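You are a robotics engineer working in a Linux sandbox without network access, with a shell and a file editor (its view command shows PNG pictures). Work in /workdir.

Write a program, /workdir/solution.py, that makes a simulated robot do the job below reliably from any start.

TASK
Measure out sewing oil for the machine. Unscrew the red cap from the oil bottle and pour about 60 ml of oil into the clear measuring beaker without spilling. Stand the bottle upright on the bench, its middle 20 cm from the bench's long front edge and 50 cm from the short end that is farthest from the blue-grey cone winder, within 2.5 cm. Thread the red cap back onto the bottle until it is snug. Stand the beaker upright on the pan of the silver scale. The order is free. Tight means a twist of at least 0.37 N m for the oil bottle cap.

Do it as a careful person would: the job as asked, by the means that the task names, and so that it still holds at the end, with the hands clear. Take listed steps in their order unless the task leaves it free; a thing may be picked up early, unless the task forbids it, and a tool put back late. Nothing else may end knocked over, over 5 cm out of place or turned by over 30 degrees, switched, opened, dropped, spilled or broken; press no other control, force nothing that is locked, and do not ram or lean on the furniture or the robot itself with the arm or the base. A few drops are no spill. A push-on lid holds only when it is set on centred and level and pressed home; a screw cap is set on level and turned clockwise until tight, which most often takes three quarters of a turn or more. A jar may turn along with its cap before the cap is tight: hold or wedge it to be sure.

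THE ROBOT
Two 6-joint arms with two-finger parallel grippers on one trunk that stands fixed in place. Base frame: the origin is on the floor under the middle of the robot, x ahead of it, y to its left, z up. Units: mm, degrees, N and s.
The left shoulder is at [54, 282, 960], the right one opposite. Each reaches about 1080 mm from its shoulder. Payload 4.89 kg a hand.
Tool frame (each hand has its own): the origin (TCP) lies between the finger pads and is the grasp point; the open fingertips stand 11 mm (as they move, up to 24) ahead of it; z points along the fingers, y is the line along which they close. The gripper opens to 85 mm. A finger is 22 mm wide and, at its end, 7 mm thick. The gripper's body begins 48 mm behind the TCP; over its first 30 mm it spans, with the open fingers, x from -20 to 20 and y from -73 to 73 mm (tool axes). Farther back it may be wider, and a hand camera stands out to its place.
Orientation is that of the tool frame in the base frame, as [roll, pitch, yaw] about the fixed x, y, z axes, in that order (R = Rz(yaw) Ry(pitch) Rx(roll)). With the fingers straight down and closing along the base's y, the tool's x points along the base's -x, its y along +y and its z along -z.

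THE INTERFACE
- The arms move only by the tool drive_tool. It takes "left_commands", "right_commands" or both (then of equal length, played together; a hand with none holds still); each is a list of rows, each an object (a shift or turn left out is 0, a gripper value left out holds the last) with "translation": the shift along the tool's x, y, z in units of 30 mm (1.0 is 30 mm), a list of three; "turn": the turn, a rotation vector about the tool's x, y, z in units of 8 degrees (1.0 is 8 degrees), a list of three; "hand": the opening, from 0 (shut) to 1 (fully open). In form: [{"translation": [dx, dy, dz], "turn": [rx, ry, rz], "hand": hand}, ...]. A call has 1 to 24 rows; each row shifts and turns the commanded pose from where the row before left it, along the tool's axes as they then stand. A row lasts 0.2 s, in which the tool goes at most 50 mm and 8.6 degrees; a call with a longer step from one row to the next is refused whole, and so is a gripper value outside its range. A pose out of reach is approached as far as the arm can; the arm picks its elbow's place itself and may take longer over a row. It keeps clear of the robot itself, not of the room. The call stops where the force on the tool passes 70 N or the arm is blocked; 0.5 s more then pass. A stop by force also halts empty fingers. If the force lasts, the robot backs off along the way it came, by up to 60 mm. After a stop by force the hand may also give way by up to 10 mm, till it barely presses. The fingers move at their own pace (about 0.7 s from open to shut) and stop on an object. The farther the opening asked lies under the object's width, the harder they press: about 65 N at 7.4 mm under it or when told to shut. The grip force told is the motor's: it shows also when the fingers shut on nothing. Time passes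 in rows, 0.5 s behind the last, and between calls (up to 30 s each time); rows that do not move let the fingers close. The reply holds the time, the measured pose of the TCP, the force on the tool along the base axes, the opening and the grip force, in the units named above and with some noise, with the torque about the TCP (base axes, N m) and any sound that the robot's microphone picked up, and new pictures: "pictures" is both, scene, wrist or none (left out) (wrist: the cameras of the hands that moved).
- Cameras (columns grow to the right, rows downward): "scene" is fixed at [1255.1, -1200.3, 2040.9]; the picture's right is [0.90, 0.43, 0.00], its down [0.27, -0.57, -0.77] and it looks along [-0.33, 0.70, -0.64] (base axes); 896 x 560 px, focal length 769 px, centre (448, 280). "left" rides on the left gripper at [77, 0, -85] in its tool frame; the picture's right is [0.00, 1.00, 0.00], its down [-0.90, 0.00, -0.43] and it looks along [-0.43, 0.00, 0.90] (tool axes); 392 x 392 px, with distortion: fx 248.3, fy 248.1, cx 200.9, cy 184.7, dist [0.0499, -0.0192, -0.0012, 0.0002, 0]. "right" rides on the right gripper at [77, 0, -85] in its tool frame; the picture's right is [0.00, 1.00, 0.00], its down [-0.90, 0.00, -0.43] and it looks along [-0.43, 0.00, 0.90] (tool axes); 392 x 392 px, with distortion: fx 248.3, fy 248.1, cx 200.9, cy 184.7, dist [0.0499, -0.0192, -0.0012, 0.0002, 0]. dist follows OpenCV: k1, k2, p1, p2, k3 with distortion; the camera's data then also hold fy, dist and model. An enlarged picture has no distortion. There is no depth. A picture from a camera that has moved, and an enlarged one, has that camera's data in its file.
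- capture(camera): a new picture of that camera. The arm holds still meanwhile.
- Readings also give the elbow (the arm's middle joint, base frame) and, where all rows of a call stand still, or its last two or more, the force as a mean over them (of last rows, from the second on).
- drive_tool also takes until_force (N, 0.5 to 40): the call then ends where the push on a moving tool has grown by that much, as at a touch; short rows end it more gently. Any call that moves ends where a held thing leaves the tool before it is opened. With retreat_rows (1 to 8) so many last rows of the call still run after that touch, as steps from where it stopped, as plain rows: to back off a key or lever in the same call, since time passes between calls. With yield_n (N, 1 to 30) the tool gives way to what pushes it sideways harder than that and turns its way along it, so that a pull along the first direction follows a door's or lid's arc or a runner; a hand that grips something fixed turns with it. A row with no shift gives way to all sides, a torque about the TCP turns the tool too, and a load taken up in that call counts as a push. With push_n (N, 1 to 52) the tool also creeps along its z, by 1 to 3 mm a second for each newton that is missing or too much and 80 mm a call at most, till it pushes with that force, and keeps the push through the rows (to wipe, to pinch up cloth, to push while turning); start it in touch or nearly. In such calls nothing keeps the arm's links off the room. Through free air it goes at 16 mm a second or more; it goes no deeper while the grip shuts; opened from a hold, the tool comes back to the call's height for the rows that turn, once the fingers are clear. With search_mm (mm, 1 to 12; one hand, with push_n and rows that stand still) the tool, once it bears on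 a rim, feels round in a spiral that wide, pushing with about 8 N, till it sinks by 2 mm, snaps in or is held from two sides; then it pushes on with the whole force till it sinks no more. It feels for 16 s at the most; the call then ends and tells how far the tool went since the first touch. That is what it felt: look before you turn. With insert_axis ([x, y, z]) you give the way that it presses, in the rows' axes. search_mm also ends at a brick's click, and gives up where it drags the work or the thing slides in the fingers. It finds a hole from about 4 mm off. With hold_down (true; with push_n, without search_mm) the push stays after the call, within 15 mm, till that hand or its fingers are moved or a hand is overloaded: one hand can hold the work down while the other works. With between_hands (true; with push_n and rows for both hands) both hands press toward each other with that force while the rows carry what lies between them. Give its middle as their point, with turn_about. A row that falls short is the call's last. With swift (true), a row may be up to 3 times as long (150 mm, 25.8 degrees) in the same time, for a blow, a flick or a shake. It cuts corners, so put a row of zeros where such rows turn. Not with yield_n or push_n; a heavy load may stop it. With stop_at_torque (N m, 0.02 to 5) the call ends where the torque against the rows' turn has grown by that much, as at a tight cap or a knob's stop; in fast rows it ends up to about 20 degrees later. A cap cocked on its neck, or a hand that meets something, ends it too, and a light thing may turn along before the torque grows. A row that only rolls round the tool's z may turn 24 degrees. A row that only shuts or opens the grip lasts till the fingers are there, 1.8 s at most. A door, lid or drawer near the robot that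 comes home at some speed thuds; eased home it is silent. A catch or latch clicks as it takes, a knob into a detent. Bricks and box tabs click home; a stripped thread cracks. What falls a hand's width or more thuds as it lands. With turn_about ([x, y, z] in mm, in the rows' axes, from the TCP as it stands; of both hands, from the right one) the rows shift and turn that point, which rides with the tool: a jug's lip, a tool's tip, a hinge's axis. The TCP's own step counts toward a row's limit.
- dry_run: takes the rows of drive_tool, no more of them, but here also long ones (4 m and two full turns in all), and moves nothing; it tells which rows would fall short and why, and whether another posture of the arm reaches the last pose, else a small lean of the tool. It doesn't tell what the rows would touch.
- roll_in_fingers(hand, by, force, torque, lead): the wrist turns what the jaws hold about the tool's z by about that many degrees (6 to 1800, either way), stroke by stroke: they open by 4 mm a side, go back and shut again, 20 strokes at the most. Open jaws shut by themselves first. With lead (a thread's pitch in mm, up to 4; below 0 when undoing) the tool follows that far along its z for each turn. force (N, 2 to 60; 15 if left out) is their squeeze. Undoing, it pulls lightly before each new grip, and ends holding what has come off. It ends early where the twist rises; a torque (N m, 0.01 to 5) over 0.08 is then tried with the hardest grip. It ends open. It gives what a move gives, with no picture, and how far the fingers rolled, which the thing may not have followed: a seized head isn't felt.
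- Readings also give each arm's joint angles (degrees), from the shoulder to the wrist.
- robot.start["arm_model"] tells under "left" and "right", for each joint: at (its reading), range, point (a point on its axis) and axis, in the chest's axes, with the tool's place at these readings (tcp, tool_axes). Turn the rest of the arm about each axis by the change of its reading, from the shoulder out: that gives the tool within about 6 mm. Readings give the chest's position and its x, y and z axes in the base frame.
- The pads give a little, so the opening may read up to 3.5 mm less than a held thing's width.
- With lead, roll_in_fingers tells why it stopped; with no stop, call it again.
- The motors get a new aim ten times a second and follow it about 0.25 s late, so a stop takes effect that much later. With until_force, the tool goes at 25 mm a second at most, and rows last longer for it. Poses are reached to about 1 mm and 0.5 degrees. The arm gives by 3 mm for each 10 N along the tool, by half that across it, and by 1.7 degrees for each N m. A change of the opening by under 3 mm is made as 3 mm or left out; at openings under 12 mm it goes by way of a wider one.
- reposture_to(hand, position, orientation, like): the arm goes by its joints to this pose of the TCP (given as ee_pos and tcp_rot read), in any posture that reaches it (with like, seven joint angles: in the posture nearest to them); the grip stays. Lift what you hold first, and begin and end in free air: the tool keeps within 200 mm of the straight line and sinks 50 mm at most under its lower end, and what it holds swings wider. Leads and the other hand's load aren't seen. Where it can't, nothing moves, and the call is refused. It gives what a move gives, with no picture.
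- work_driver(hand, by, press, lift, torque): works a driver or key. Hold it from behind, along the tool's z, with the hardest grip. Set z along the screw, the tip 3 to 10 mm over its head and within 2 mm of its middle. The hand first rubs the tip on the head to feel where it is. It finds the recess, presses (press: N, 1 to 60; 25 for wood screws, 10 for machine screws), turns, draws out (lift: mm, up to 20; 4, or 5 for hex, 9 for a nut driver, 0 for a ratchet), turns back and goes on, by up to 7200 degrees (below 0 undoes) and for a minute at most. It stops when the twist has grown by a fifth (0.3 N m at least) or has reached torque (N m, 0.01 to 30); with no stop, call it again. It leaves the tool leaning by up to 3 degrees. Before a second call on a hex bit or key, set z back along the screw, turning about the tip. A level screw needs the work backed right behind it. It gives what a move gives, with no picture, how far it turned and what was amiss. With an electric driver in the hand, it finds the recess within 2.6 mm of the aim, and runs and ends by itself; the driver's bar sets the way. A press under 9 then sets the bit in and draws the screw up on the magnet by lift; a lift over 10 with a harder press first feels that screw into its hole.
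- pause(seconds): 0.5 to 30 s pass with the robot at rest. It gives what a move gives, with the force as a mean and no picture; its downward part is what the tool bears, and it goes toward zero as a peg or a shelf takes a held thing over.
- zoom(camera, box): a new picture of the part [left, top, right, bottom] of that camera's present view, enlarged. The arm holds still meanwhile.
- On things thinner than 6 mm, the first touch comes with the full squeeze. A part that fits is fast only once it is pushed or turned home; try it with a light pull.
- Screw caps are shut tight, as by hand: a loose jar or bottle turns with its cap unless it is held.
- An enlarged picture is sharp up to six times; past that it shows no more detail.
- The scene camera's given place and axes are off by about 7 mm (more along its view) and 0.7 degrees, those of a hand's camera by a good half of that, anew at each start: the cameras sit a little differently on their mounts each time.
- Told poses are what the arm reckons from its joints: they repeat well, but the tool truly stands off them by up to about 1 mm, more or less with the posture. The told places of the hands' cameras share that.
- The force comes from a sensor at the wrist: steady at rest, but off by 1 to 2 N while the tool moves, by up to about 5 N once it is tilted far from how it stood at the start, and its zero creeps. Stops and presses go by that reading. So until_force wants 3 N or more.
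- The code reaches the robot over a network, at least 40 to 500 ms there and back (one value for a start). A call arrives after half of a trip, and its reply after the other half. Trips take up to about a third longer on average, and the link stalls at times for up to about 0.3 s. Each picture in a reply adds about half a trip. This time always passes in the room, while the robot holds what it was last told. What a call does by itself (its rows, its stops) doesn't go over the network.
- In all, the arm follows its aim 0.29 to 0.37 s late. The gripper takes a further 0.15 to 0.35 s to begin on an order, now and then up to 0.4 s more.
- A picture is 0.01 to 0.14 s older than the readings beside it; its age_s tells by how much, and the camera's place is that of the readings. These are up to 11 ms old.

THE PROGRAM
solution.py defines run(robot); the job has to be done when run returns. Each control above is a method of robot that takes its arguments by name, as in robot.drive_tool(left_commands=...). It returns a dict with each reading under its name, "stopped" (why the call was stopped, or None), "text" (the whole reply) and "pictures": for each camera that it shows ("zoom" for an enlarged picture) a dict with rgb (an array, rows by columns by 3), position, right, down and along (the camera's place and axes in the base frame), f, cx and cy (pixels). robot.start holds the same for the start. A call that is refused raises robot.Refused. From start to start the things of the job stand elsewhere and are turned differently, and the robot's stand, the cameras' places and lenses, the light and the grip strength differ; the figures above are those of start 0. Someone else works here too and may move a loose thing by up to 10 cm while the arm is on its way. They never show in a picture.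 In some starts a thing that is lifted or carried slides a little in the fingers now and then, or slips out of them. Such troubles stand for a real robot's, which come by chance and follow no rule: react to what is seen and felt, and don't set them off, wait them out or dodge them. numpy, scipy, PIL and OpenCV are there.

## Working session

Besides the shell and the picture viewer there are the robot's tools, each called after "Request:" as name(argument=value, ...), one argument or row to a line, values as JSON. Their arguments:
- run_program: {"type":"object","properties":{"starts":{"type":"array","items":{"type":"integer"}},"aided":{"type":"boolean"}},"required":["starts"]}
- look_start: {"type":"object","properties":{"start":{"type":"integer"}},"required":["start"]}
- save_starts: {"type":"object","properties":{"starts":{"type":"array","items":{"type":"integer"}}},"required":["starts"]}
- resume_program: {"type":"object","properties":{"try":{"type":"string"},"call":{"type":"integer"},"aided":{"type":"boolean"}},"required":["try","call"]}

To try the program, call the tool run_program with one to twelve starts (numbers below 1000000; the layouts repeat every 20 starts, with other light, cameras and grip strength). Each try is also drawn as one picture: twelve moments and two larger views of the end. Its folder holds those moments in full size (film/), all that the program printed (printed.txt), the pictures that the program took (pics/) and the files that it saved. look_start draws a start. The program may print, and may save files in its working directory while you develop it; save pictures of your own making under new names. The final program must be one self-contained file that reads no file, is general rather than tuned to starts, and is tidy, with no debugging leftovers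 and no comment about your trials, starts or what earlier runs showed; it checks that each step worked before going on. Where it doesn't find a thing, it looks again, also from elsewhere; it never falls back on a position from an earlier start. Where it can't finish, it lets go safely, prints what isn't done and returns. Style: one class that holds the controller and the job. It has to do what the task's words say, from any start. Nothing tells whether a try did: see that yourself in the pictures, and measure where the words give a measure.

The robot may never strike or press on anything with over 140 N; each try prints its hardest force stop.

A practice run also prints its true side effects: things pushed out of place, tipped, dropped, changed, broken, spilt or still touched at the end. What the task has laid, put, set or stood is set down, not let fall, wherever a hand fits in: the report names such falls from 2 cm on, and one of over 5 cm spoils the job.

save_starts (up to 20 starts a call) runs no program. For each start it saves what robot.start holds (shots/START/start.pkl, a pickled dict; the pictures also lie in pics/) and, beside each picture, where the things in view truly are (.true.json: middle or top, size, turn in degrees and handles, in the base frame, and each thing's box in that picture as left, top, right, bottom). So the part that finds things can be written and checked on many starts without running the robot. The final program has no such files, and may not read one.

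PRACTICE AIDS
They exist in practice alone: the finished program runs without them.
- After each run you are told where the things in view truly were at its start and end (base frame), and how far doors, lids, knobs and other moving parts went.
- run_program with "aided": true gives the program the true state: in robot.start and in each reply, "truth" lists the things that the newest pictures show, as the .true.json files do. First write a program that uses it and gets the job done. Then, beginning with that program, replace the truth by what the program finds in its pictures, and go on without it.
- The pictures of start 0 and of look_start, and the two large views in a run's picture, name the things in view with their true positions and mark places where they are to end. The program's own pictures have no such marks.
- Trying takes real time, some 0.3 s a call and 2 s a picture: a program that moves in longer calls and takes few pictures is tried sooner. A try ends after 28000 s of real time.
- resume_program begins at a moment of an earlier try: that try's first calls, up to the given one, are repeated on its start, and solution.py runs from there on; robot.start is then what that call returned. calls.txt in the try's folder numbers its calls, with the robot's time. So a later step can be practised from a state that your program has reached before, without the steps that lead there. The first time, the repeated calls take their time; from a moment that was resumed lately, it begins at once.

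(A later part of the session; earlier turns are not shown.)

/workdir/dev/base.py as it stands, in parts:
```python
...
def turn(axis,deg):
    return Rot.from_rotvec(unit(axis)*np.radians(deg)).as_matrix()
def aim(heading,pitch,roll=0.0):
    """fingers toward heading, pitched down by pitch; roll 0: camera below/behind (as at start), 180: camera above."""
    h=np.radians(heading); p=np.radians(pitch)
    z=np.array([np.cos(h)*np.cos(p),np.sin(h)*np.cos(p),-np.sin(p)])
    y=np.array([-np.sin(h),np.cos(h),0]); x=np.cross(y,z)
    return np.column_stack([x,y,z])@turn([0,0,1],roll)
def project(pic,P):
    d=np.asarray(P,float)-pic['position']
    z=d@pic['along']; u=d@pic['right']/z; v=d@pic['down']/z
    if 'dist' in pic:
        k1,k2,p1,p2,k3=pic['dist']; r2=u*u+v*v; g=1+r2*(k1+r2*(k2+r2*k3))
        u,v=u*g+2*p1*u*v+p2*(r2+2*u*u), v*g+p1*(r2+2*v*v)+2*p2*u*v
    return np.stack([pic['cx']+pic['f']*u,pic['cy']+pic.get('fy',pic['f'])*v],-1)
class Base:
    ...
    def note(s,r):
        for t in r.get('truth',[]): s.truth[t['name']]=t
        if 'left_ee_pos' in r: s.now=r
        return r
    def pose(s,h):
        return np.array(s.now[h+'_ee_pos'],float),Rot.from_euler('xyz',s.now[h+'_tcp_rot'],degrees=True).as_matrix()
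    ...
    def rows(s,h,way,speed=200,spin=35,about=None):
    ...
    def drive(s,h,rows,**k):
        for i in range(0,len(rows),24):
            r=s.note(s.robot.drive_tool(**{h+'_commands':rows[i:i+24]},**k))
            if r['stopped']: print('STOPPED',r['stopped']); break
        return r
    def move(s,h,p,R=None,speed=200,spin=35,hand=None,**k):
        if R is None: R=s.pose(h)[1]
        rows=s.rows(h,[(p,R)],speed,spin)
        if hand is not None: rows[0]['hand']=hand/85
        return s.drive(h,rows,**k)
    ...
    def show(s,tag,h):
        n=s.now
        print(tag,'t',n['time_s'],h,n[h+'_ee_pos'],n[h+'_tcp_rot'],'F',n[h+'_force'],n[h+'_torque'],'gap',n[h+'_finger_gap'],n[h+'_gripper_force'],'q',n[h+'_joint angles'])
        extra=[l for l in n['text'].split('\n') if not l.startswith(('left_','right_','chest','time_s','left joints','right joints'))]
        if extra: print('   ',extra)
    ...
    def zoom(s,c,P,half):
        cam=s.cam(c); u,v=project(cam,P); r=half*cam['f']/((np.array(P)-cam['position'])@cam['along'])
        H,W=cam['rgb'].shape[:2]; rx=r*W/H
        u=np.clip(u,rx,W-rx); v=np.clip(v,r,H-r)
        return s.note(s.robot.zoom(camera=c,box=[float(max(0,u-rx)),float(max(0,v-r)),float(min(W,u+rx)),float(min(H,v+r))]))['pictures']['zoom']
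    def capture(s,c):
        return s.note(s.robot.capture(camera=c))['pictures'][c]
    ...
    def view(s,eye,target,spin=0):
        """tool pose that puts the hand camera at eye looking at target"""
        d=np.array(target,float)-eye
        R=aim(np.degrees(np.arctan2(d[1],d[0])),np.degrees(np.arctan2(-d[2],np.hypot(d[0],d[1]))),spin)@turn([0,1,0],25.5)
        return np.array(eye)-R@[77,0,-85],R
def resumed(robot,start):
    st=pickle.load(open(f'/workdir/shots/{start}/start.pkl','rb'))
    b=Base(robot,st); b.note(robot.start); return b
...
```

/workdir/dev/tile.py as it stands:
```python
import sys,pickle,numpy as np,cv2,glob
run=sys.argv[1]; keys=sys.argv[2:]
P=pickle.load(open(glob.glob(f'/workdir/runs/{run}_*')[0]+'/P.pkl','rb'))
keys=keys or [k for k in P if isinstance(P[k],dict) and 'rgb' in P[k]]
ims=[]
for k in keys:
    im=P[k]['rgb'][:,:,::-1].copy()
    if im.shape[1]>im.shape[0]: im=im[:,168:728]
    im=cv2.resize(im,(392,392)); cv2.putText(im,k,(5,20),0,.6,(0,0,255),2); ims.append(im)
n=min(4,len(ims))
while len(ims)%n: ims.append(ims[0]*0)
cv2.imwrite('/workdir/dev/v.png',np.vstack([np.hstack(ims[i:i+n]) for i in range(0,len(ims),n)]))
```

Request:
resume_program(
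  try="004_start0",
  call=41,
  aided=true,
)

```text
start 0: the program ran to its end; ended at 80 s after 17 calls; force stops 0; side effects: oil bottle is still touched; oil bottle/cap is still touched; picture: runs/005_start0/film.png
truly, at the start (base frame, mm): sewing oil bottle middle [828.0, 97.0, 879.0], turned 103.0 degrees; measuring beaker middle [648.0, 131.0, 843.0], turned 72.0 degrees; work bench top top [770.0, 450.0, 800.0], turned -90.0 degrees; bench scale pan top [978.0, -190.0, 818.0], turned -90.0 degrees; oil bottle cap middle [828.0, 97.0, 953.0], turned 103.0 degrees
truly, at the end (base frame, mm): sewing oil bottle middle [740.0, 199.0, 879.0], turned 116.0 degrees; measuring beaker middle [977.0, -191.0, 861.0], turned 42.0 degrees; work bench top top [770.0, 450.0, 800.0], turned -90.0 degrees; bench scale pan top [978.0, -190.0, 818.0], turned -90.0 degrees; oil bottle cap middle [740.0, 199.0, 987.0], turned 127.0 degrees; sponge middle [1060.0, 140.0, 816.0]; thickness gauge needle middle [926.0, 497.0, 935.0], turned to 298.8 degrees (shut -5.0, open 305.0); gauge plunger middle [960.0, 500.0, 983.0], slid to 49.8 (shut 0.0, open 50.0); print button middle [1123.0, 248.0, 897.0], slid to -0.0 (shut 0.0, open 5.0); thread cone middle [1100.0, 30.0, 884.0], turned 30.0 degrees
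truly, parts that move: bench scale tare button slides from 0 (shut) to 2 (open) mm: -0 at the start, -0 to -0 on the way, -0 at the end; print button slides from 0 (shut) to 5 (open) mm: -0 at the start, -0 to -0 on the way, -0 at the end; printer lid turns from 0 (shut) to 105 (open) degrees: -0 at the start, -0 to -0 on the way, -0 at the end; gauge plunger slides from 0 (shut) to 50 (open) mm: 49.8 at the start, 49.8 to 49.8 on the way, 49.8 at the end; thickness gauge needle turns from -5 (shut) to 305 (open) degrees: 298.8 at the start, 298.8 to 298.8 on the way, 298.8 at the end
.2, 4.0] [-0.3, 0.39, 0.1] gap 52.4 57.4 q [31.0, 54.1, 0.0, 71.3, 35.7, -78.9, 0.0]
turn t 52.0 left [739.9, 199.7, 971.2] [-180.0, 0.1, 140.0] F [0.1, 0.1, 0.1] [-0.02, 0.0, -0.6] gap 29.7 64.7 q [7.1, 31.9, 0.0, 74.0, 106.0, 90.0, -32.8]
   TRUE oil bottle cap {'centre': [739.0, 199.0, 954.0], 'yaw': 126.0, 'tilt': 0, 'foot_top_z': [946.0, 962.0]}
   TRUE sewing oil bottle {'centre': [740.0, 199.0, 879.0], 'yaw': 117.0, 'tilt': 0, 'foot_top_z': [800.0, 958.0]}
turn t 53.2 left [740.0, 199.7, 971.4] [180.0, 0.2, 156.7] F [-0.2, 0.1, 0.5] [-0.04, -0.06, -0.07] gap 29.7 64.2 q [7.1, 31.8, 0.0, 74.2, 106.2, 89.9, -16.2]
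   TRUE oil bottle cap {'centre': [739.0, 199.0, 954.0], 'yaw': 143.0, 'tilt': 0, 'foot_top_z': [946.0, 962.0]}
   TRUE sewing oil bottle {'centre': [740.0, 199.0, 879.0], 'yaw': 116.0, 'tilt': 0, 'foot_top_z': [800.0, 958.0]}
turn t 54.5 left [739.7, 199.4, 971.7] [179.9, 0.2, 172.9] F [0.3, -0.9, 0.1] [-0.14, -0.11, -0.04] gap 29.7 64.5 q [7.2, 31.8, 0.0, 74.1, 106.2, 90.1, 0.1]
   TRUE oil bottle cap {'centre': [739.0, 199.0, 954.0], 'yaw': 159.0, 'tilt': 1, 'foot_top_z': [946.0, 962.0]}
   TRUE sewing oil bottle {'centre': [740.0, 199.0, 879.0], 'yaw': 116.0, 'tilt': 0, 'foot_top_z': [800.0, 958.0]}
turn t 58.1 left [739.9, 199.8, 972.2] [-179.7, 0.1, -139.0] F [0.3, 0.1, 0.0] [0.09, -0.19, -0.03] gap 29.7 64.6 q [7.1, 31.8, 0.0, 74.1, 106.2, 89.9, 48.1]
   TRUE oil bottle cap {'centre': [740.0, 199.0, 955.0], 'yaw': -153.0, 'tilt': 0, 'foot_top_z': [947.0, 963.0]}
   TRUE sewing oil bottle {'centre': [740.0, 199.0, 879.0], 'yaw': 116.0, 'tilt': 0, 'foot_top_z': [800.0, 958.0]}
roll t 77.7 left [740.1, 200.0, 979.5] [-179.8, 0.2, -38.9] F [0.0, -0.1, -0.3] [0.02, -0.02, -0.02] gap 29.7 64.6 q [7.2, 31.7, 0.0, 73.0, 104.7, 90.3, 148.3]
    ['fingers rolled: -280.0', 'strokes: 3', 'stopped: it has come off its thread and is still held']
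   TRUE oil bottle cap {'centre': [740.0, 199.0, 962.0], 'yaw': 127.0, 'tilt': 0, 'foot_top_z': [954.0, 970.0]}
   TRUE sewing oil bottle {'centre': [740.0, 199.0, 879.0], 'yaw': 116.0, 'tilt': 0, 'foot_top_z': [800.0, 958.0]}
up t 79.9 left [740.2, 199.9, 1004.7] [-179.8, 0.2, -38.9] F [-0.3, -0.1, -0.3] [0.02, -0.06, -0.01] gap 29.7 64.8 q [7.2, 30.9, 0.0, 70.5, 101.4, 90.3, 148.3]
   TRUE oil bottle cap {'centre': [740.0, 199.0, 987.0], 'yaw': 127.0, 'tilt': 0, 'foot_top_z': [979.0, 995.0]}
   TRUE sewing oil bottle {'centre': [740.0, 199.0, 879.0], 'yaw': 116.0, 'tilt': 0, 'foot_top_z': [800.0, 958.0]}
```

```bash
cd /workdir && python3 dev/tile.py 005; cat runs/005_start0/calls.txt | tail -18 | tr '\n' ';'
```

```text
41 49.5 s drive_tool;42 51.0 s drive_tool;43 52.0 s drive_tool;44 52.1 s capture;45 53.2 s drive_tool;46 53.3 s capture;47 54.5 s drive_tool;48 54.6 s capture;49 56.0 s drive_tool;50 57.1 s drive_tool;51 58.1 s drive_tool;52 58.2 s capture;53 77.7 s roll_in_fingers;54 77.8 s capture;55 79.9 s drive_tool;56 80.0 s capture;57 80.1 s capture;58 80.2 s zoom;
```

View /workdir/dev/v.png

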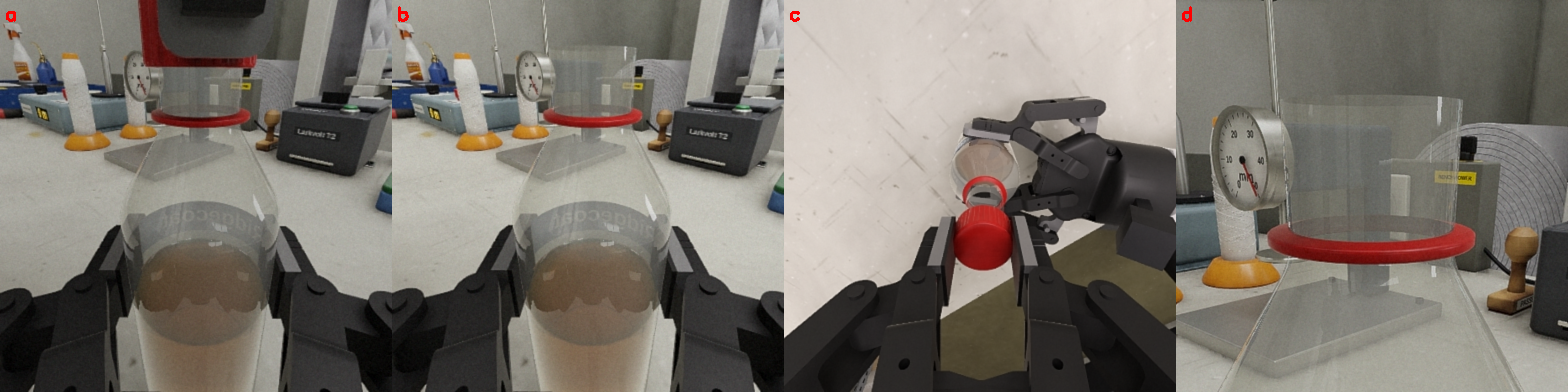

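```bash
cd /workdir && cat > dev/t3.py <<'E'
from base import *
P3=pickle.load(open('../runs/003_start5/P.pkl','rb')); P4=pickle.load(open('../runs/004_start0/P.pkl','rb')); P5=pickle.load(open('../runs/005_start0/P.pkl','rb'))
def rings(pic,c,prof,k=2):
    im=cv2.resize(pic['rgb'][:,:,::-1],None,fx=k,fy=k,interpolation=cv2.INTER_CUBIC)
    im=cv2.normalize(im,None,0,255,cv2.NORM_MINMAX)
    a=np.radians(np.arange(0,360,9))
    for r,z in prof:
        u=(project(pic,np.c_[c[0]+r*np.cos(a),c[1]+r*np.sin(a),c[2]+z+0*a])+.0)*k
        for p in u: cv2.circle(im,tuple(int(round(x)) for x in p),1,(0,255,0),-1)
    return im
bp=[(27.5,3),(27.5,55),(27.5,108),(24,120),(13,139),(15,145),(15,161)]
a=rings(P3['b1'],(892,126,800),bp)
b=rings(P5['d'],(740,199.5,800),[(14,139),(14,141),(12,158)])
kp=[(28,0),(34,85)]
c=rings(P4['k1'],(648,131,800),kp); d=rings(P4['b1'],(828,97,800),bp+[(14,140)])
cv2.imwrite('v.png',np.vstack([np.hstack([a,b]),np.hstack([c,d])]))
E
cd dev; python3 t3.py
```

```text
(no output)
```

View /workdir/dev/v.png

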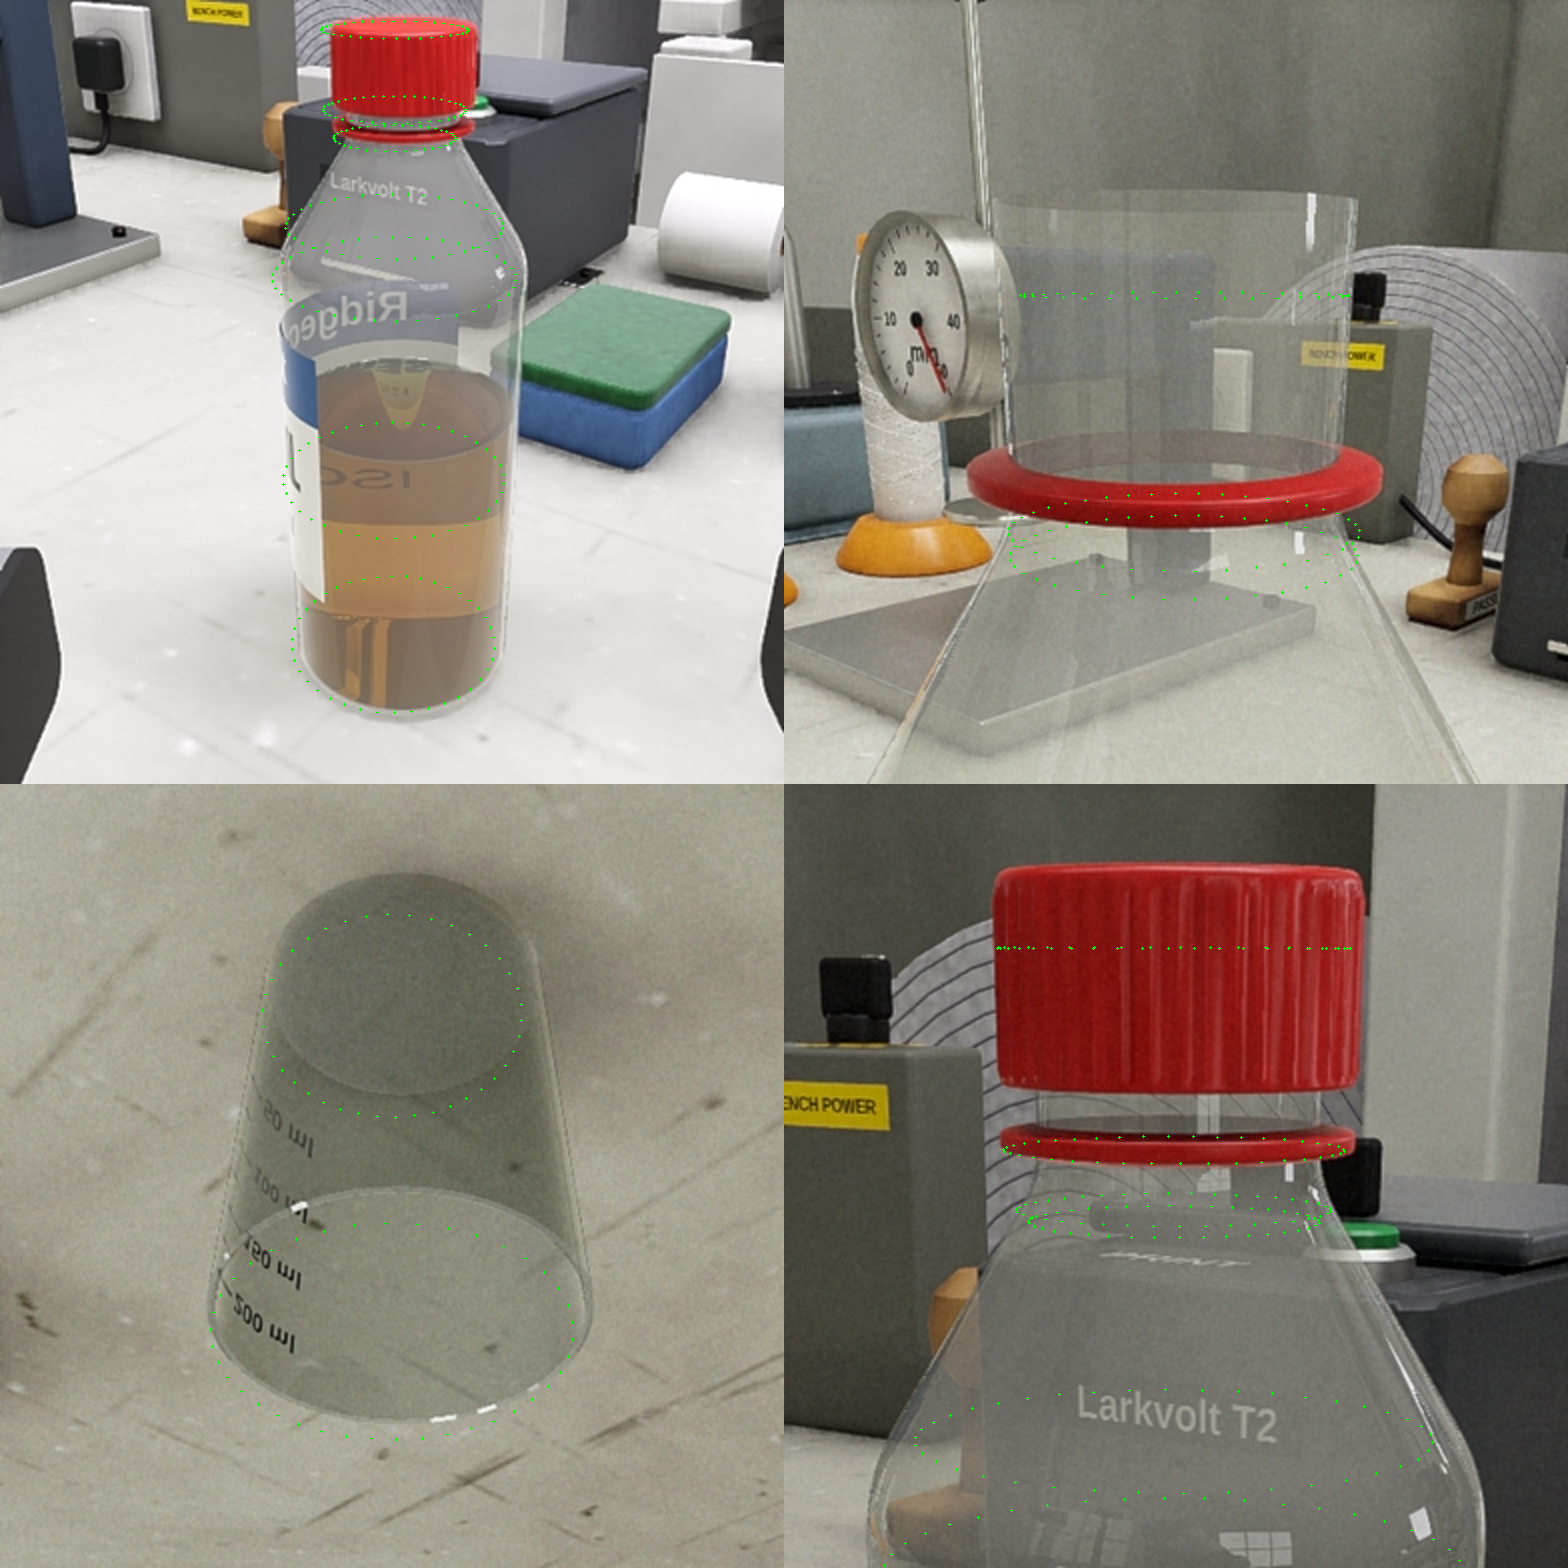

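```bash
cd /workdir && cat >> dev/base.py <<'E'
PROF=np.array([(27.8,0),(27.8,106),(26.5,113),(12.5,137),(14.5,137),(14.5,140),(12,140),(12,158)])
def vol_at(tilt):
    z=np.arange(1.5,158,1.0); r=np.interp(z,[0,106,113,137,158],[27,27,25.7,11.5,11.3])
    t=np.radians(tilt)
    d=-11.3+(158-z)*np.cos(t)/np.sin(t)
    c=np.clip(d/r,-1,1)
    return (r*r*(np.pi-np.arccos(c)+c*np.sqrt(1-c*c))).sum()/1000
E
cat > solution.py <<'E'
import sys; sys.path.insert(0,'/workdir/dev')
from base import *
def run(robot):
    b=resumed(robot,0); P={}
    P['left_off']=b.pose('left'); P['right_off']=b.pose('right')
    K=np.array([977,-191,818.]); D=np.array([874,-175,818.])
    p,R=b.pose('left')
    b.move('left',p+[0,0,80])
    pl,Rl=b.view(np.array([800,60,1090.]),(D+K)/2+[0,0,-60],0)
    print(pl,robot.dry_run(left_commands=b.rows('left',[(pl,Rl)],2000,2000))['text'])
    p,R=b.pose('right')
    b.move('right',p+[0,0,15],speed=60)
    H=25; R0=aim(H,0,180); side=R0[:,1]
    b.move('right',[800,-180,884+35],aim(18,0,180),speed=130)
    b.move('right',[860,-290,884+35],R0,speed=130)
    def at(tilt,off,h):
        R=R0@turn([0,0,1],-tilt); lip=K+side*off+[0,0,85+h]
        return lip-R@[74,-12,0],R
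    p,R=at(0,75,92); b.move('right',p,R,speed=130); b.show('beside','right')
    b.move('left',pl,Rl); b.show('view','left')
    P['v']=b.capture('left'); P['d']=b.zoom('left',D,35)
    b.drive('right',b.rows('right',[at(15,60,80),at(30,42,60),at(45,25,42),at(55,12,32)],80,20)); b.show('55','right')
    P['r55']=b.capture('right')
    for t in range(58,92,3):
        b.move('right',*at(t,10,np.interp(t,[55,75,90],[32,20,18])),spin=8)
        P['k%d'%t]=b.zoom('left',K+[0,0,60],75); P['d%d'%t]=b.zoom('left',D,35)
        b.note(robot.pause(seconds=2)); b.show('t%d'%t,'right')
        P['e%d'%t]=b.zoom('left',D,35)
    b.drive('right',b.rows('right',[at(70,10,24),at(55,12,32),at(45,25,42),at(30,42,60),at(15,60,80),at(0,75,92)],80,25))
    P['kend']=b.zoom('left',K+[0,0,40],60); P['dend']=b.zoom('left',D,35)
    print([ (t,round(vol_at(t))) for t in range(40,100,3)])
    pickle.dump(P,open('P.pkl','wb'))
E
```

```text
(no output)
```

Request:
resume_program(
  try="005_start0",
  call=55,
  aided=true,
)

```text
start 0: the program ran to its end; ended at 150 s after 74 calls; force stops 0; side effects: oil bottle is still touched; oil bottle/cap is still touched; picture: runs/006_start0/film.png
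truly, at the start (base frame, mm): sewing oil bottle middle [828.0, 97.0, 879.0], turned 103.0 degrees; measuring beaker middle [648.0, 131.0, 843.0], turned 72.0 degrees; work bench top top [770.0, 450.0, 800.0], turned -90.0 degrees; bench scale pan top [978.0, -190.0, 818.0], turned -90.0 degrees; oil bottle cap middle [828.0, 97.0, 953.0], turned 103.0 degrees
truly, at the end (base frame, mm): sewing oil bottle middle [1014.0, -271.0, 917.0], turned 99.0 degrees; measuring beaker middle [977.0, -191.0, 861.0], turned 42.0 degrees; work bench top top [770.0, 450.0, 800.0], turned -90.0 degrees; oil bottle cap middle [756.0, 162.0, 1057.0], turned 153.0 degrees; bench scale middle [960.0, -190.0, 809.0], turned -90.0 degrees; thread cone middle [1100.0, 30.0, 884.0], turned 30.0 degrees; thread cone middle [1230.0, 40.0, 884.0], turned 10.0 degrees; sponge middle [1060.0, 140.0, 816.0]; gauge plunger middle [960.0, 500.0, 983.0], slid to 49.8 (shut 0.0, open 50.0); print button middle [1123.0, 248.0, 897.0], slid to -0.0 (shut 0.0, open 5.0)
truly, parts that move: gauge plunger slides from 0 (shut) to 50 (open) mm: 49.8 at the start, 49.8 to 49.8 on the way, 49.8 at the end; print button slides from 0 (shut) to 5 (open) mm: -0 at the start, -0 to -0 on the way, -0 at the end; bench scale tare button slides from 0 (shut) to 2 (open) mm: -0 at the start, -0 to -0 on the way, -0 at the end
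0, 0.0, 53.2, 86.6, 87.2, 175.3]
    ['left hand out of reach, approached as far as the arm can: row 4 (row 4: joint 6 at its end (1 is at the shoulder); short by 3.0 mm and 2.0 degrees)']
55 t 94.7 right [1011.1, -262.7, 902.5] [89.9, -35.1, 114.9] F [1.3, -0.9, -1.1] [0.05, 0.09, 0.11] gap 51.7 52.9 q [-6.2, 60.0, 0.0, 55.7, 25.8, -58.9, -54.8]
t58 t 98.7 right [1010.4, -262.7, 904.2] [89.9, -32.0, 115.3] F [1.5, -0.7, -0.1] [0.0, 0.22, 0.1] gap 51.7 52.6 q [-6.3, 59.9, 0.0, 55.8, 25.7, -58.4, -58.0]
t61 t 102.7 right [1011.1, -264.1, 905.9] [90.4, -28.9, 114.9] F [0.3, -0.2, -0.1] [0.0, 0.23, -0.05] gap 51.7 52.7 q [-6.4, 59.8, 0.0, 55.4, 24.7, -58.5, -61.3]
t64 t 106.7 right [1011.6, -265.2, 908.3] [89.9, -26.3, 115.1] F [1.0, 0.1, -0.3] [0.02, 0.19, -0.03] gap 51.7 52.8 q [-6.4, 59.7, 0.0, 55.5, 25.2, -58.4, -63.7]
t67 t 111.7 right [1012.0, -266.0, 910.3] [89.9, -22.8, 114.8] F [1.5, -0.2, -0.9] [0.05, 0.14, 0.04] gap 51.7 52.8 q [-6.4, 59.5, 0.0, 55.5, 25.1, -58.9, -67.2]
t70 t 115.7 right [1012.5, -266.8, 911.8] [89.9, -20.2, 115.3] F [1.3, -0.3, -0.8] [0.04, 0.14, 0.02] gap 51.7 52.6 q [-6.6, 59.6, 0.0, 55.1, 24.8, -58.1, -69.8]
t73 t 119.9 right [1013.0, -267.3, 914.3] [89.9, -16.7, 115.0] F [0.8, -0.2, -0.9] [0.04, 0.12, -0.01] gap 51.7 52.2 q [-6.6, 59.4, 0.0, 55.1, 24.6, -58.5, -73.2]
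t76 t 123.8 right [1012.0, -268.0, 917.1] [90.3, -14.0, 114.8] F [0.8, -0.7, -0.2] [0.0, 0.22, 0.04] gap 51.7 53.0 q [-6.6, 59.1, 0.0, 55.0, 23.8, -58.5, -76.1]
t79 t 127.8 right [1013.4, -267.4, 919.9] [89.8, -11.1, 115.0] F [1.4, -0.1, -0.9] [0.05, 0.11, 0.0] gap 51.7 53.2 q [-6.5, 59.1, 0.0, 54.9, 24.3, -58.5, -78.8]
t82 t 132.7 right [1012.6, -267.9, 922.3] [90.2, -8.1, 114.9] F [0.7, -0.3, -0.4] [0.0, 0.18, 0.01] gap 51.7 52.9 q [-6.6, 58.8, 0.0, 54.9, 23.4, -58.5, -82.0]
t85 t 136.7 right [1012.9, -268.0, 927.2] [90.1, -5.1, 114.9] F [1.6, -0.4, -0.1] [-0.01, 0.21, 0.05] gap 51.7 52.5 q [-6.6, 58.5, 0.0, 54.7, 23.0, -58.5, -85.0]
t88 t 140.7 right [1012.6, -267.2, 931.1] [90.1, -1.8, 115.3] F [0.2, -0.8, -0.3] [0.0, 0.16, 0.02] gap 51.7 52.5 q [-6.6, 58.3, 0.0, 54.4, 22.7, -58.1, -88.2]
t91 t 144.7 right [1012.5, -267.2, 934.0] [89.7, 0.9, 114.8] F [1.1, -0.2, -0.7] [0.03, 0.07, 0.01] gap 51.7 52.0 q [-6.5, 58.0, 0.0, 54.9, 23.2, -58.7, -90.7]
[(40, 288), (43, 287), (46, 287), (49, 286), (52, 285), (55, 282), (58, 279), (61, 274), (64, 268), (67, 260), (70, 250), (73, 236), (76, 215), (79, 186), (82, 154), (85, 120), (88, 87), (91, 56), (94, 29), (97, 12)]
```

```bash
cd /workdir && head -6 runs/006_start0/printed.txt | cut -c1-250;  python3 dev/tile.py 006 v d r55 k76 k82 k85 k88 k91 d85 e85 e88 kend
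```

```text
[ 843.7  -24.6 1026.1] left hand would fall short: row 1 (row 1: joint 6 at its end (1 is at the shoulder); short by 213.0 mm and 130.0 degrees; another posture of the arm reaches the last pose)
beside t 89.3 right [1013.8, -269.6, 920.5] [-137.0, -89.9, -18.1] F [1.4, -0.3, -0.5] [-0.03, 0.13, 0.05] gap 51.7 52.8 q [-6.7, 59.1, 0.0, 54.6, 23.5, -58.4, 0.0]
view t 90.8 left [757.5, 163.7, 1075.3] [177.1, 1.4, -13.6] F [-0.2, -0.1, 0.2] [-0.01, -0.04, -0.01] gap 29.7 65.0 q [8.9, 35.0, 0.0, 53.2, 86.6, 87.2, 175.3]
    ['left hand out of reach, approached as far as the arm can: row 4 (row 4: joint 6 at its end (1 is at the shoulder); short by 3.0 mm and 2.0 degrees)']
55 t 94.7 right [1011.1, -262.7, 902.5] [89.9, -35.1, 114.9] F [1.3, -0.9, -1.1] [0.05, 0.09, 0.11] gap 51.7 52.9 q [-6.2, 60.0, 0.0, 55.7, 25.8, -58.9, -54.8]
t58 t 98.7 right [1010.4, -262.7, 904.2] [89.9, -32.0, 115.3] F [1.5, -0.7, -0.1] [0.0, 0.22, 0.1] gap 51.7 52.6 q [-6.3, 59.9, 0.0, 55.8, 25.7, -58.4, -58.0]
```

View /workdir/dev/v.png

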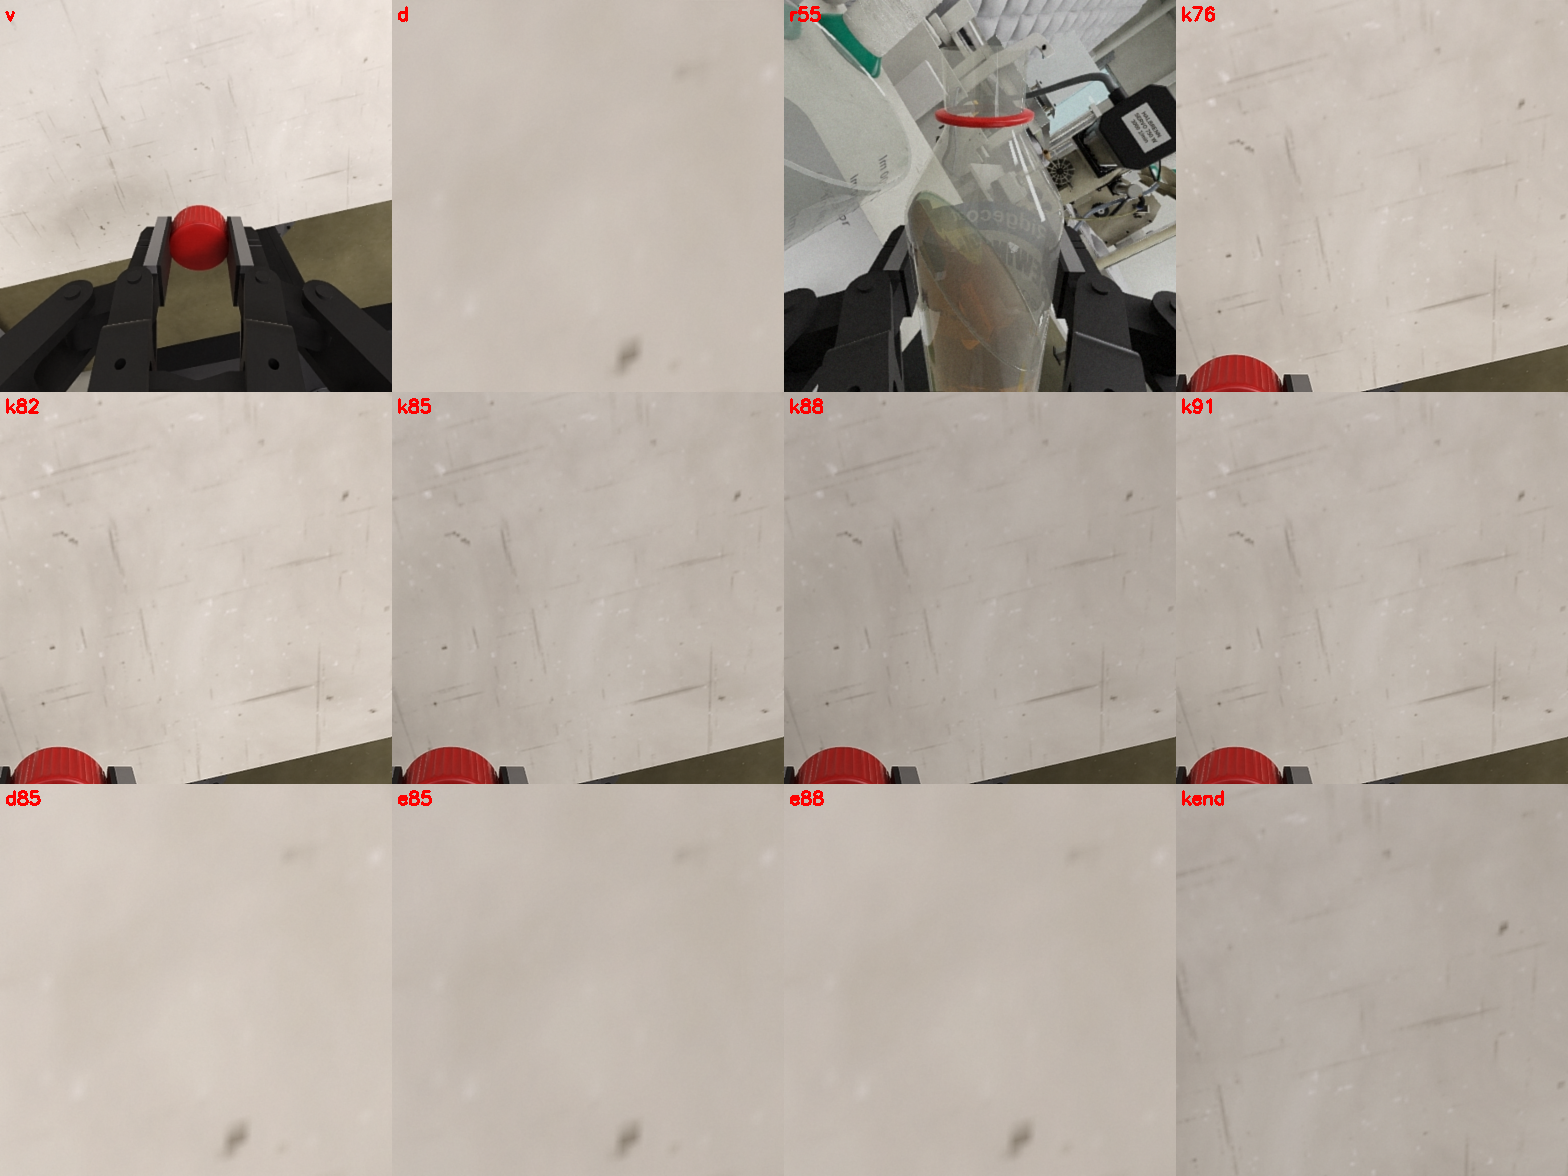

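```bash
cd /workdir && python3 - <<'E'
s=open('solution.py').read()
s=s.replace("""    pl,Rl=b.view(np.array([800,60,1090.]),(D+K)/2+[0,0,-60],0)
""","""    b.drive('left',[dict(turn=[0,0,2.5])]*9)
    eye=np.array([800,70,1080.]); d=(D+K)/2+[0,0,20]-eye
    Rl=aim(np.degrees(np.arctan2(d[1],d[0])),np.degrees(np.arctan2(-d[2],np.hypot(d[0],d[1]))))@turn([0,1,0],6)
    pl=eye-Rl@[77,0,-85]
""")
s=s.replace("range(58,92,3)","range(70,92,3)").replace("b.move('right',*at(t,10,np.interp(t,[55,75,90],[32,20,18])),spin=8)","b.move('right',*at(t,10,np.interp(t,[55,75,90],[32,20,18])),spin=8); t0=b.now['time_s']").replace("b.show('t%d'%t,'right')","print(t,t0,b.now['time_s'])")
open('solution.py','w').write(s)
E
```

```text
(no output)
```

Request:
resume_program(
  try="005_start0",
  call=55,
  aided=true,
)

```text
start 0: the program ran to its end; ended at 137 s after 55 calls; force stops 0; side effects: oil bottle is still touched; oil bottle/cap is still touched; picture: runs/007_start0/film.png
truly, at the start (base frame, mm): sewing oil bottle middle [828.0, 97.0, 879.0], turned 103.0 degrees; measuring beaker middle [648.0, 131.0, 843.0], turned 72.0 degrees; work bench top top [770.0, 450.0, 800.0], turned -90.0 degrees; bench scale pan top [978.0, -190.0, 818.0], turned -90.0 degrees; oil bottle cap middle [828.0, 97.0, 953.0], turned 103.0 degrees
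truly, at the end (base frame, mm): sewing oil bottle middle [1014.0, -271.0, 917.0], turned 99.0 degrees; measuring beaker middle [977.0, -191.0, 861.0], turned 42.0 degrees; work bench top top [770.0, 450.0, 800.0], turned -90.0 degrees; bench scale pan top [978.0, -190.0, 818.0], turned -90.0 degrees; oil bottle cap middle [855.0, -45.0, 1058.0], turned -82.0 degrees; bench scale middle [960.0, -190.0, 809.0], turned -90.0 degrees; bench scale tare button middle [874.0, -245.0, 819.0], slid to -0.0 (shut 0.0, open 2.0); thread cone middle [1100.0, 30.0, 884.0], turned 30.0 degrees; sponge middle [1060.0, 140.0, 816.0]; thread cone middle [1230.0, 40.0, 884.0], turned 10.0 degrees; print button middle [1123.0, 248.0, 897.0], slid to -0.0 (shut 0.0, open 5.0)
truly, parts that move: thickness gauge needle turns from -5 (shut) to 305 (open) degrees: 298.8 at the start, 298.8 to 298.8 on the way, 298.8 at the end; gauge plunger slides from 0 (shut) to 50 (open) mm: 49.8 at the start, 49.8 to 49.8 on the way, 49.8 at the end; print button slides from 0 (shut) to 5 (open) mm: -0 at the start, -0 to -0 on the way, -0 at the end; bench scale tare button slides from 0 (shut) to 2 (open) mm: -0 at the start, -0 to -0 on the way, -0 at the end
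[ 850.8  -32.4 1071.2] every row is in reach
beside t 91.8 right [1013.7, -269.7, 920.4] [2.0, -90.0, -157.2] F [0.5, -0.1, -0.6] [-0.03, 0.13, -0.03] gap 51.7 52.4 q [-6.7, 59.1, 0.0, 54.6, 23.6, -58.5, -0.1]
view t 94.2 left [849.4, -32.7, 1070.5] [179.9, 43.4, 116.1] F [1.3, -0.6, -0.2] [0.09, 0.17, -0.17] gap 29.7 64.7 q [13.0, 43.9, 0.0, 56.6, 131.4, 57.9, -41.7]
55 t 98.1 right [1011.0, -263.0, 902.1] [90.2, -35.2, 115.2] F [1.8, -0.6, -0.3] [0.0, 0.18, 0.11] gap 51.7 52.5 q [-6.4, 60.1, 0.0, 55.4, 25.4, -58.3, -54.8]
70 100.9 103.7
73 104.8 107.9
76 109.3 112.1
79 113.2 116.3
82 117.5 120.3
85 121.5 124.3
88 125.5 128.4
91 129.6 132.3
[(40, 288), (43, 287), (46, 287), (49, 286), (52, 285), (55, 282), (58, 279), (61, 274), (64, 268), (67, 260), (70, 250), (73, 236), (76, 215), (79, 186), (82, 154), (85, 120), (88, 87), (91, 56), (94, 29), (97, 12)]
```

```bash
cd /workdir && python3 dev/tile.py 007 v d r55 k79 k82 k85 k88 k91 e76 e79 d82 e82 d85 e85 d88 e88 d91 e91 dend kend
```

```text
(no output)
```

View /workdir/dev/v.png

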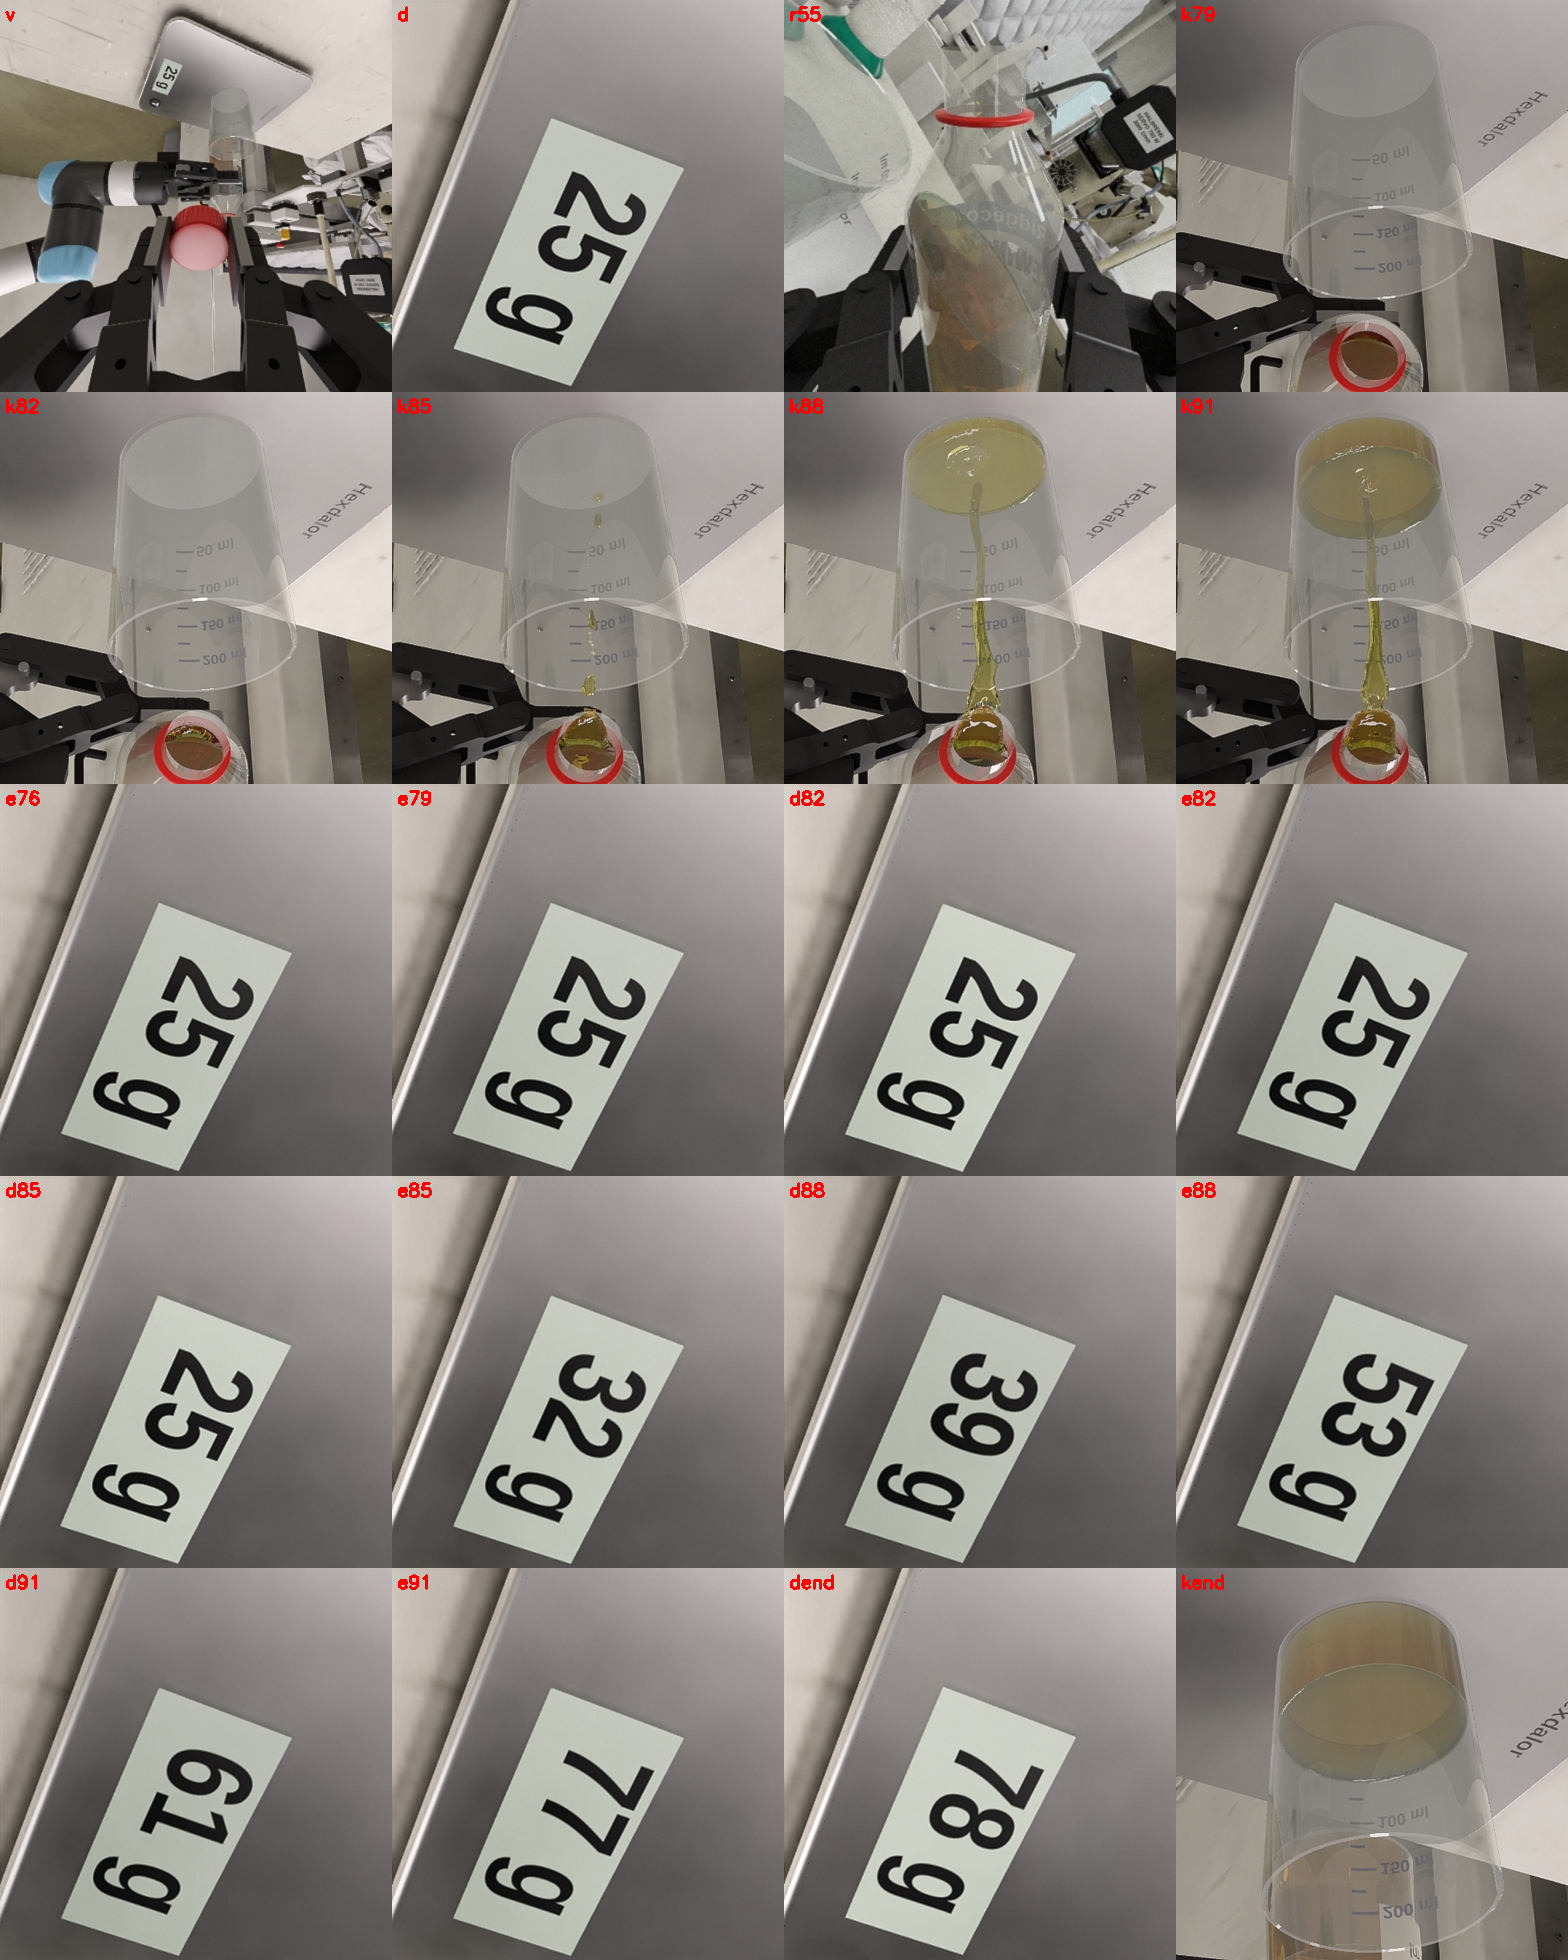

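```bash
cd /workdir && cat > solution.py <<'E'
import sys; sys.path.insert(0,'/workdir/dev')
from base import *
def run(robot):
    b=resumed(robot,0); P={}
    K=np.array([977,-191,818.]); D=np.array([874,-175,818.])
    def look(eye,tg):
        d=tg-eye
        Rl=aim(np.degrees(np.arctan2(d[1],d[0])),np.degrees(np.arctan2(-d[2],np.hypot(d[0],d[1]))))@turn([0,1,0],6)
        b.move('left',eye-Rl@[77,0,-85],Rl); b.show('l','left')
    b.note(robot.pause(seconds=3))
    P['d']=b.zoom('left',D,35)
    P['a']=b.zoom('left',K+[10,-25,30],25)
    P['b']=b.zoom('left',K+[0,0,25],45)
    look(np.array([850,20,960.]),K+[0,0,25])
    P['c']=b.zoom('left',K+[10,-25,30],25)
    P['e']=b.zoom('left',K+[0,0,25],45)
    P['f']=b.zoom('right',K+[0,0,25],45)
    pickle.dump(P,open('P.pkl','wb'))
E
tail -4 runs/007_start0/calls.txt
```

```text
107 132.4 s zoom
108 137.2 s drive_tool
109 137.2 s zoom
110 137.4 s zoom
```

Request:
resume_program(
  try="007_start0",
  call=108,
  aided=true,
)

```text
start 0: the program ran to its end; ended at 143 s after 8 calls; force stops 0; side effects: oil bottle is still touched; oil bottle/cap is still touched; picture: runs/008_start0/film.png
truly, at the start (base frame, mm): sewing oil bottle middle [828.0, 97.0, 879.0], turned 103.0 degrees; measuring beaker middle [648.0, 131.0, 843.0], turned 72.0 degrees; work bench top top [770.0, 450.0, 800.0], turned -90.0 degrees; bench scale pan top [978.0, -190.0, 818.0], turned -90.0 degrees; oil bottle cap middle [828.0, 97.0, 953.0], turned 103.0 degrees
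truly, at the end (base frame, mm): sewing oil bottle middle [1014.0, -270.0, 916.0], turned 99.0 degrees; measuring beaker middle [977.0, -191.0, 861.0], turned 42.0 degrees; work bench top top [770.0, 450.0, 800.0], turned -90.0 degrees; oil bottle cap middle [915.0, -91.0, 972.0], turned -84.0 degrees; bench scale middle [960.0, -190.0, 809.0], turned -90.0 degrees; thread cone middle [1100.0, 30.0, 884.0], turned 30.0 degrees; sponge middle [1060.0, 140.0, 816.0]; thread cone middle [1230.0, 40.0, 884.0], turned 10.0 degrees; print button middle [1123.0, 248.0, 897.0], slid to -0.0 (shut 0.0, open 5.0); paper roll middle [1230.0, 150.0, 826.0], turned -90.0 degrees
truly, parts that move: thickness gauge needle turns from -5 (shut) to 305 (open) degrees: 298.8 at the start, 298.8 to 298.8 on the way, 298.8 at the end; gauge plunger slides from 0 (shut) to 50 (open) mm: 49.8 at the start, 49.8 to 49.8 on the way, 49.8 at the end; print button slides from 0 (shut) to 5 (open) mm: -0 at the start, -0 to -0 on the way, -0 at the end; bench scale tare button slides from 0 (shut) to 2 (open) mm: -0 at the start, -0 to -0 on the way, -0 at the end
l t 142.5 left [907.8, -76.9, 981.3] [179.9, 58.5, 121.1] F [1.2, 0.6, -0.5] [-0.03, 0.13, -0.27] gap 29.7 64.0 q [13.8, 59.4, 0.0, 52.1, 160.7, 52.9, -27.6]
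```

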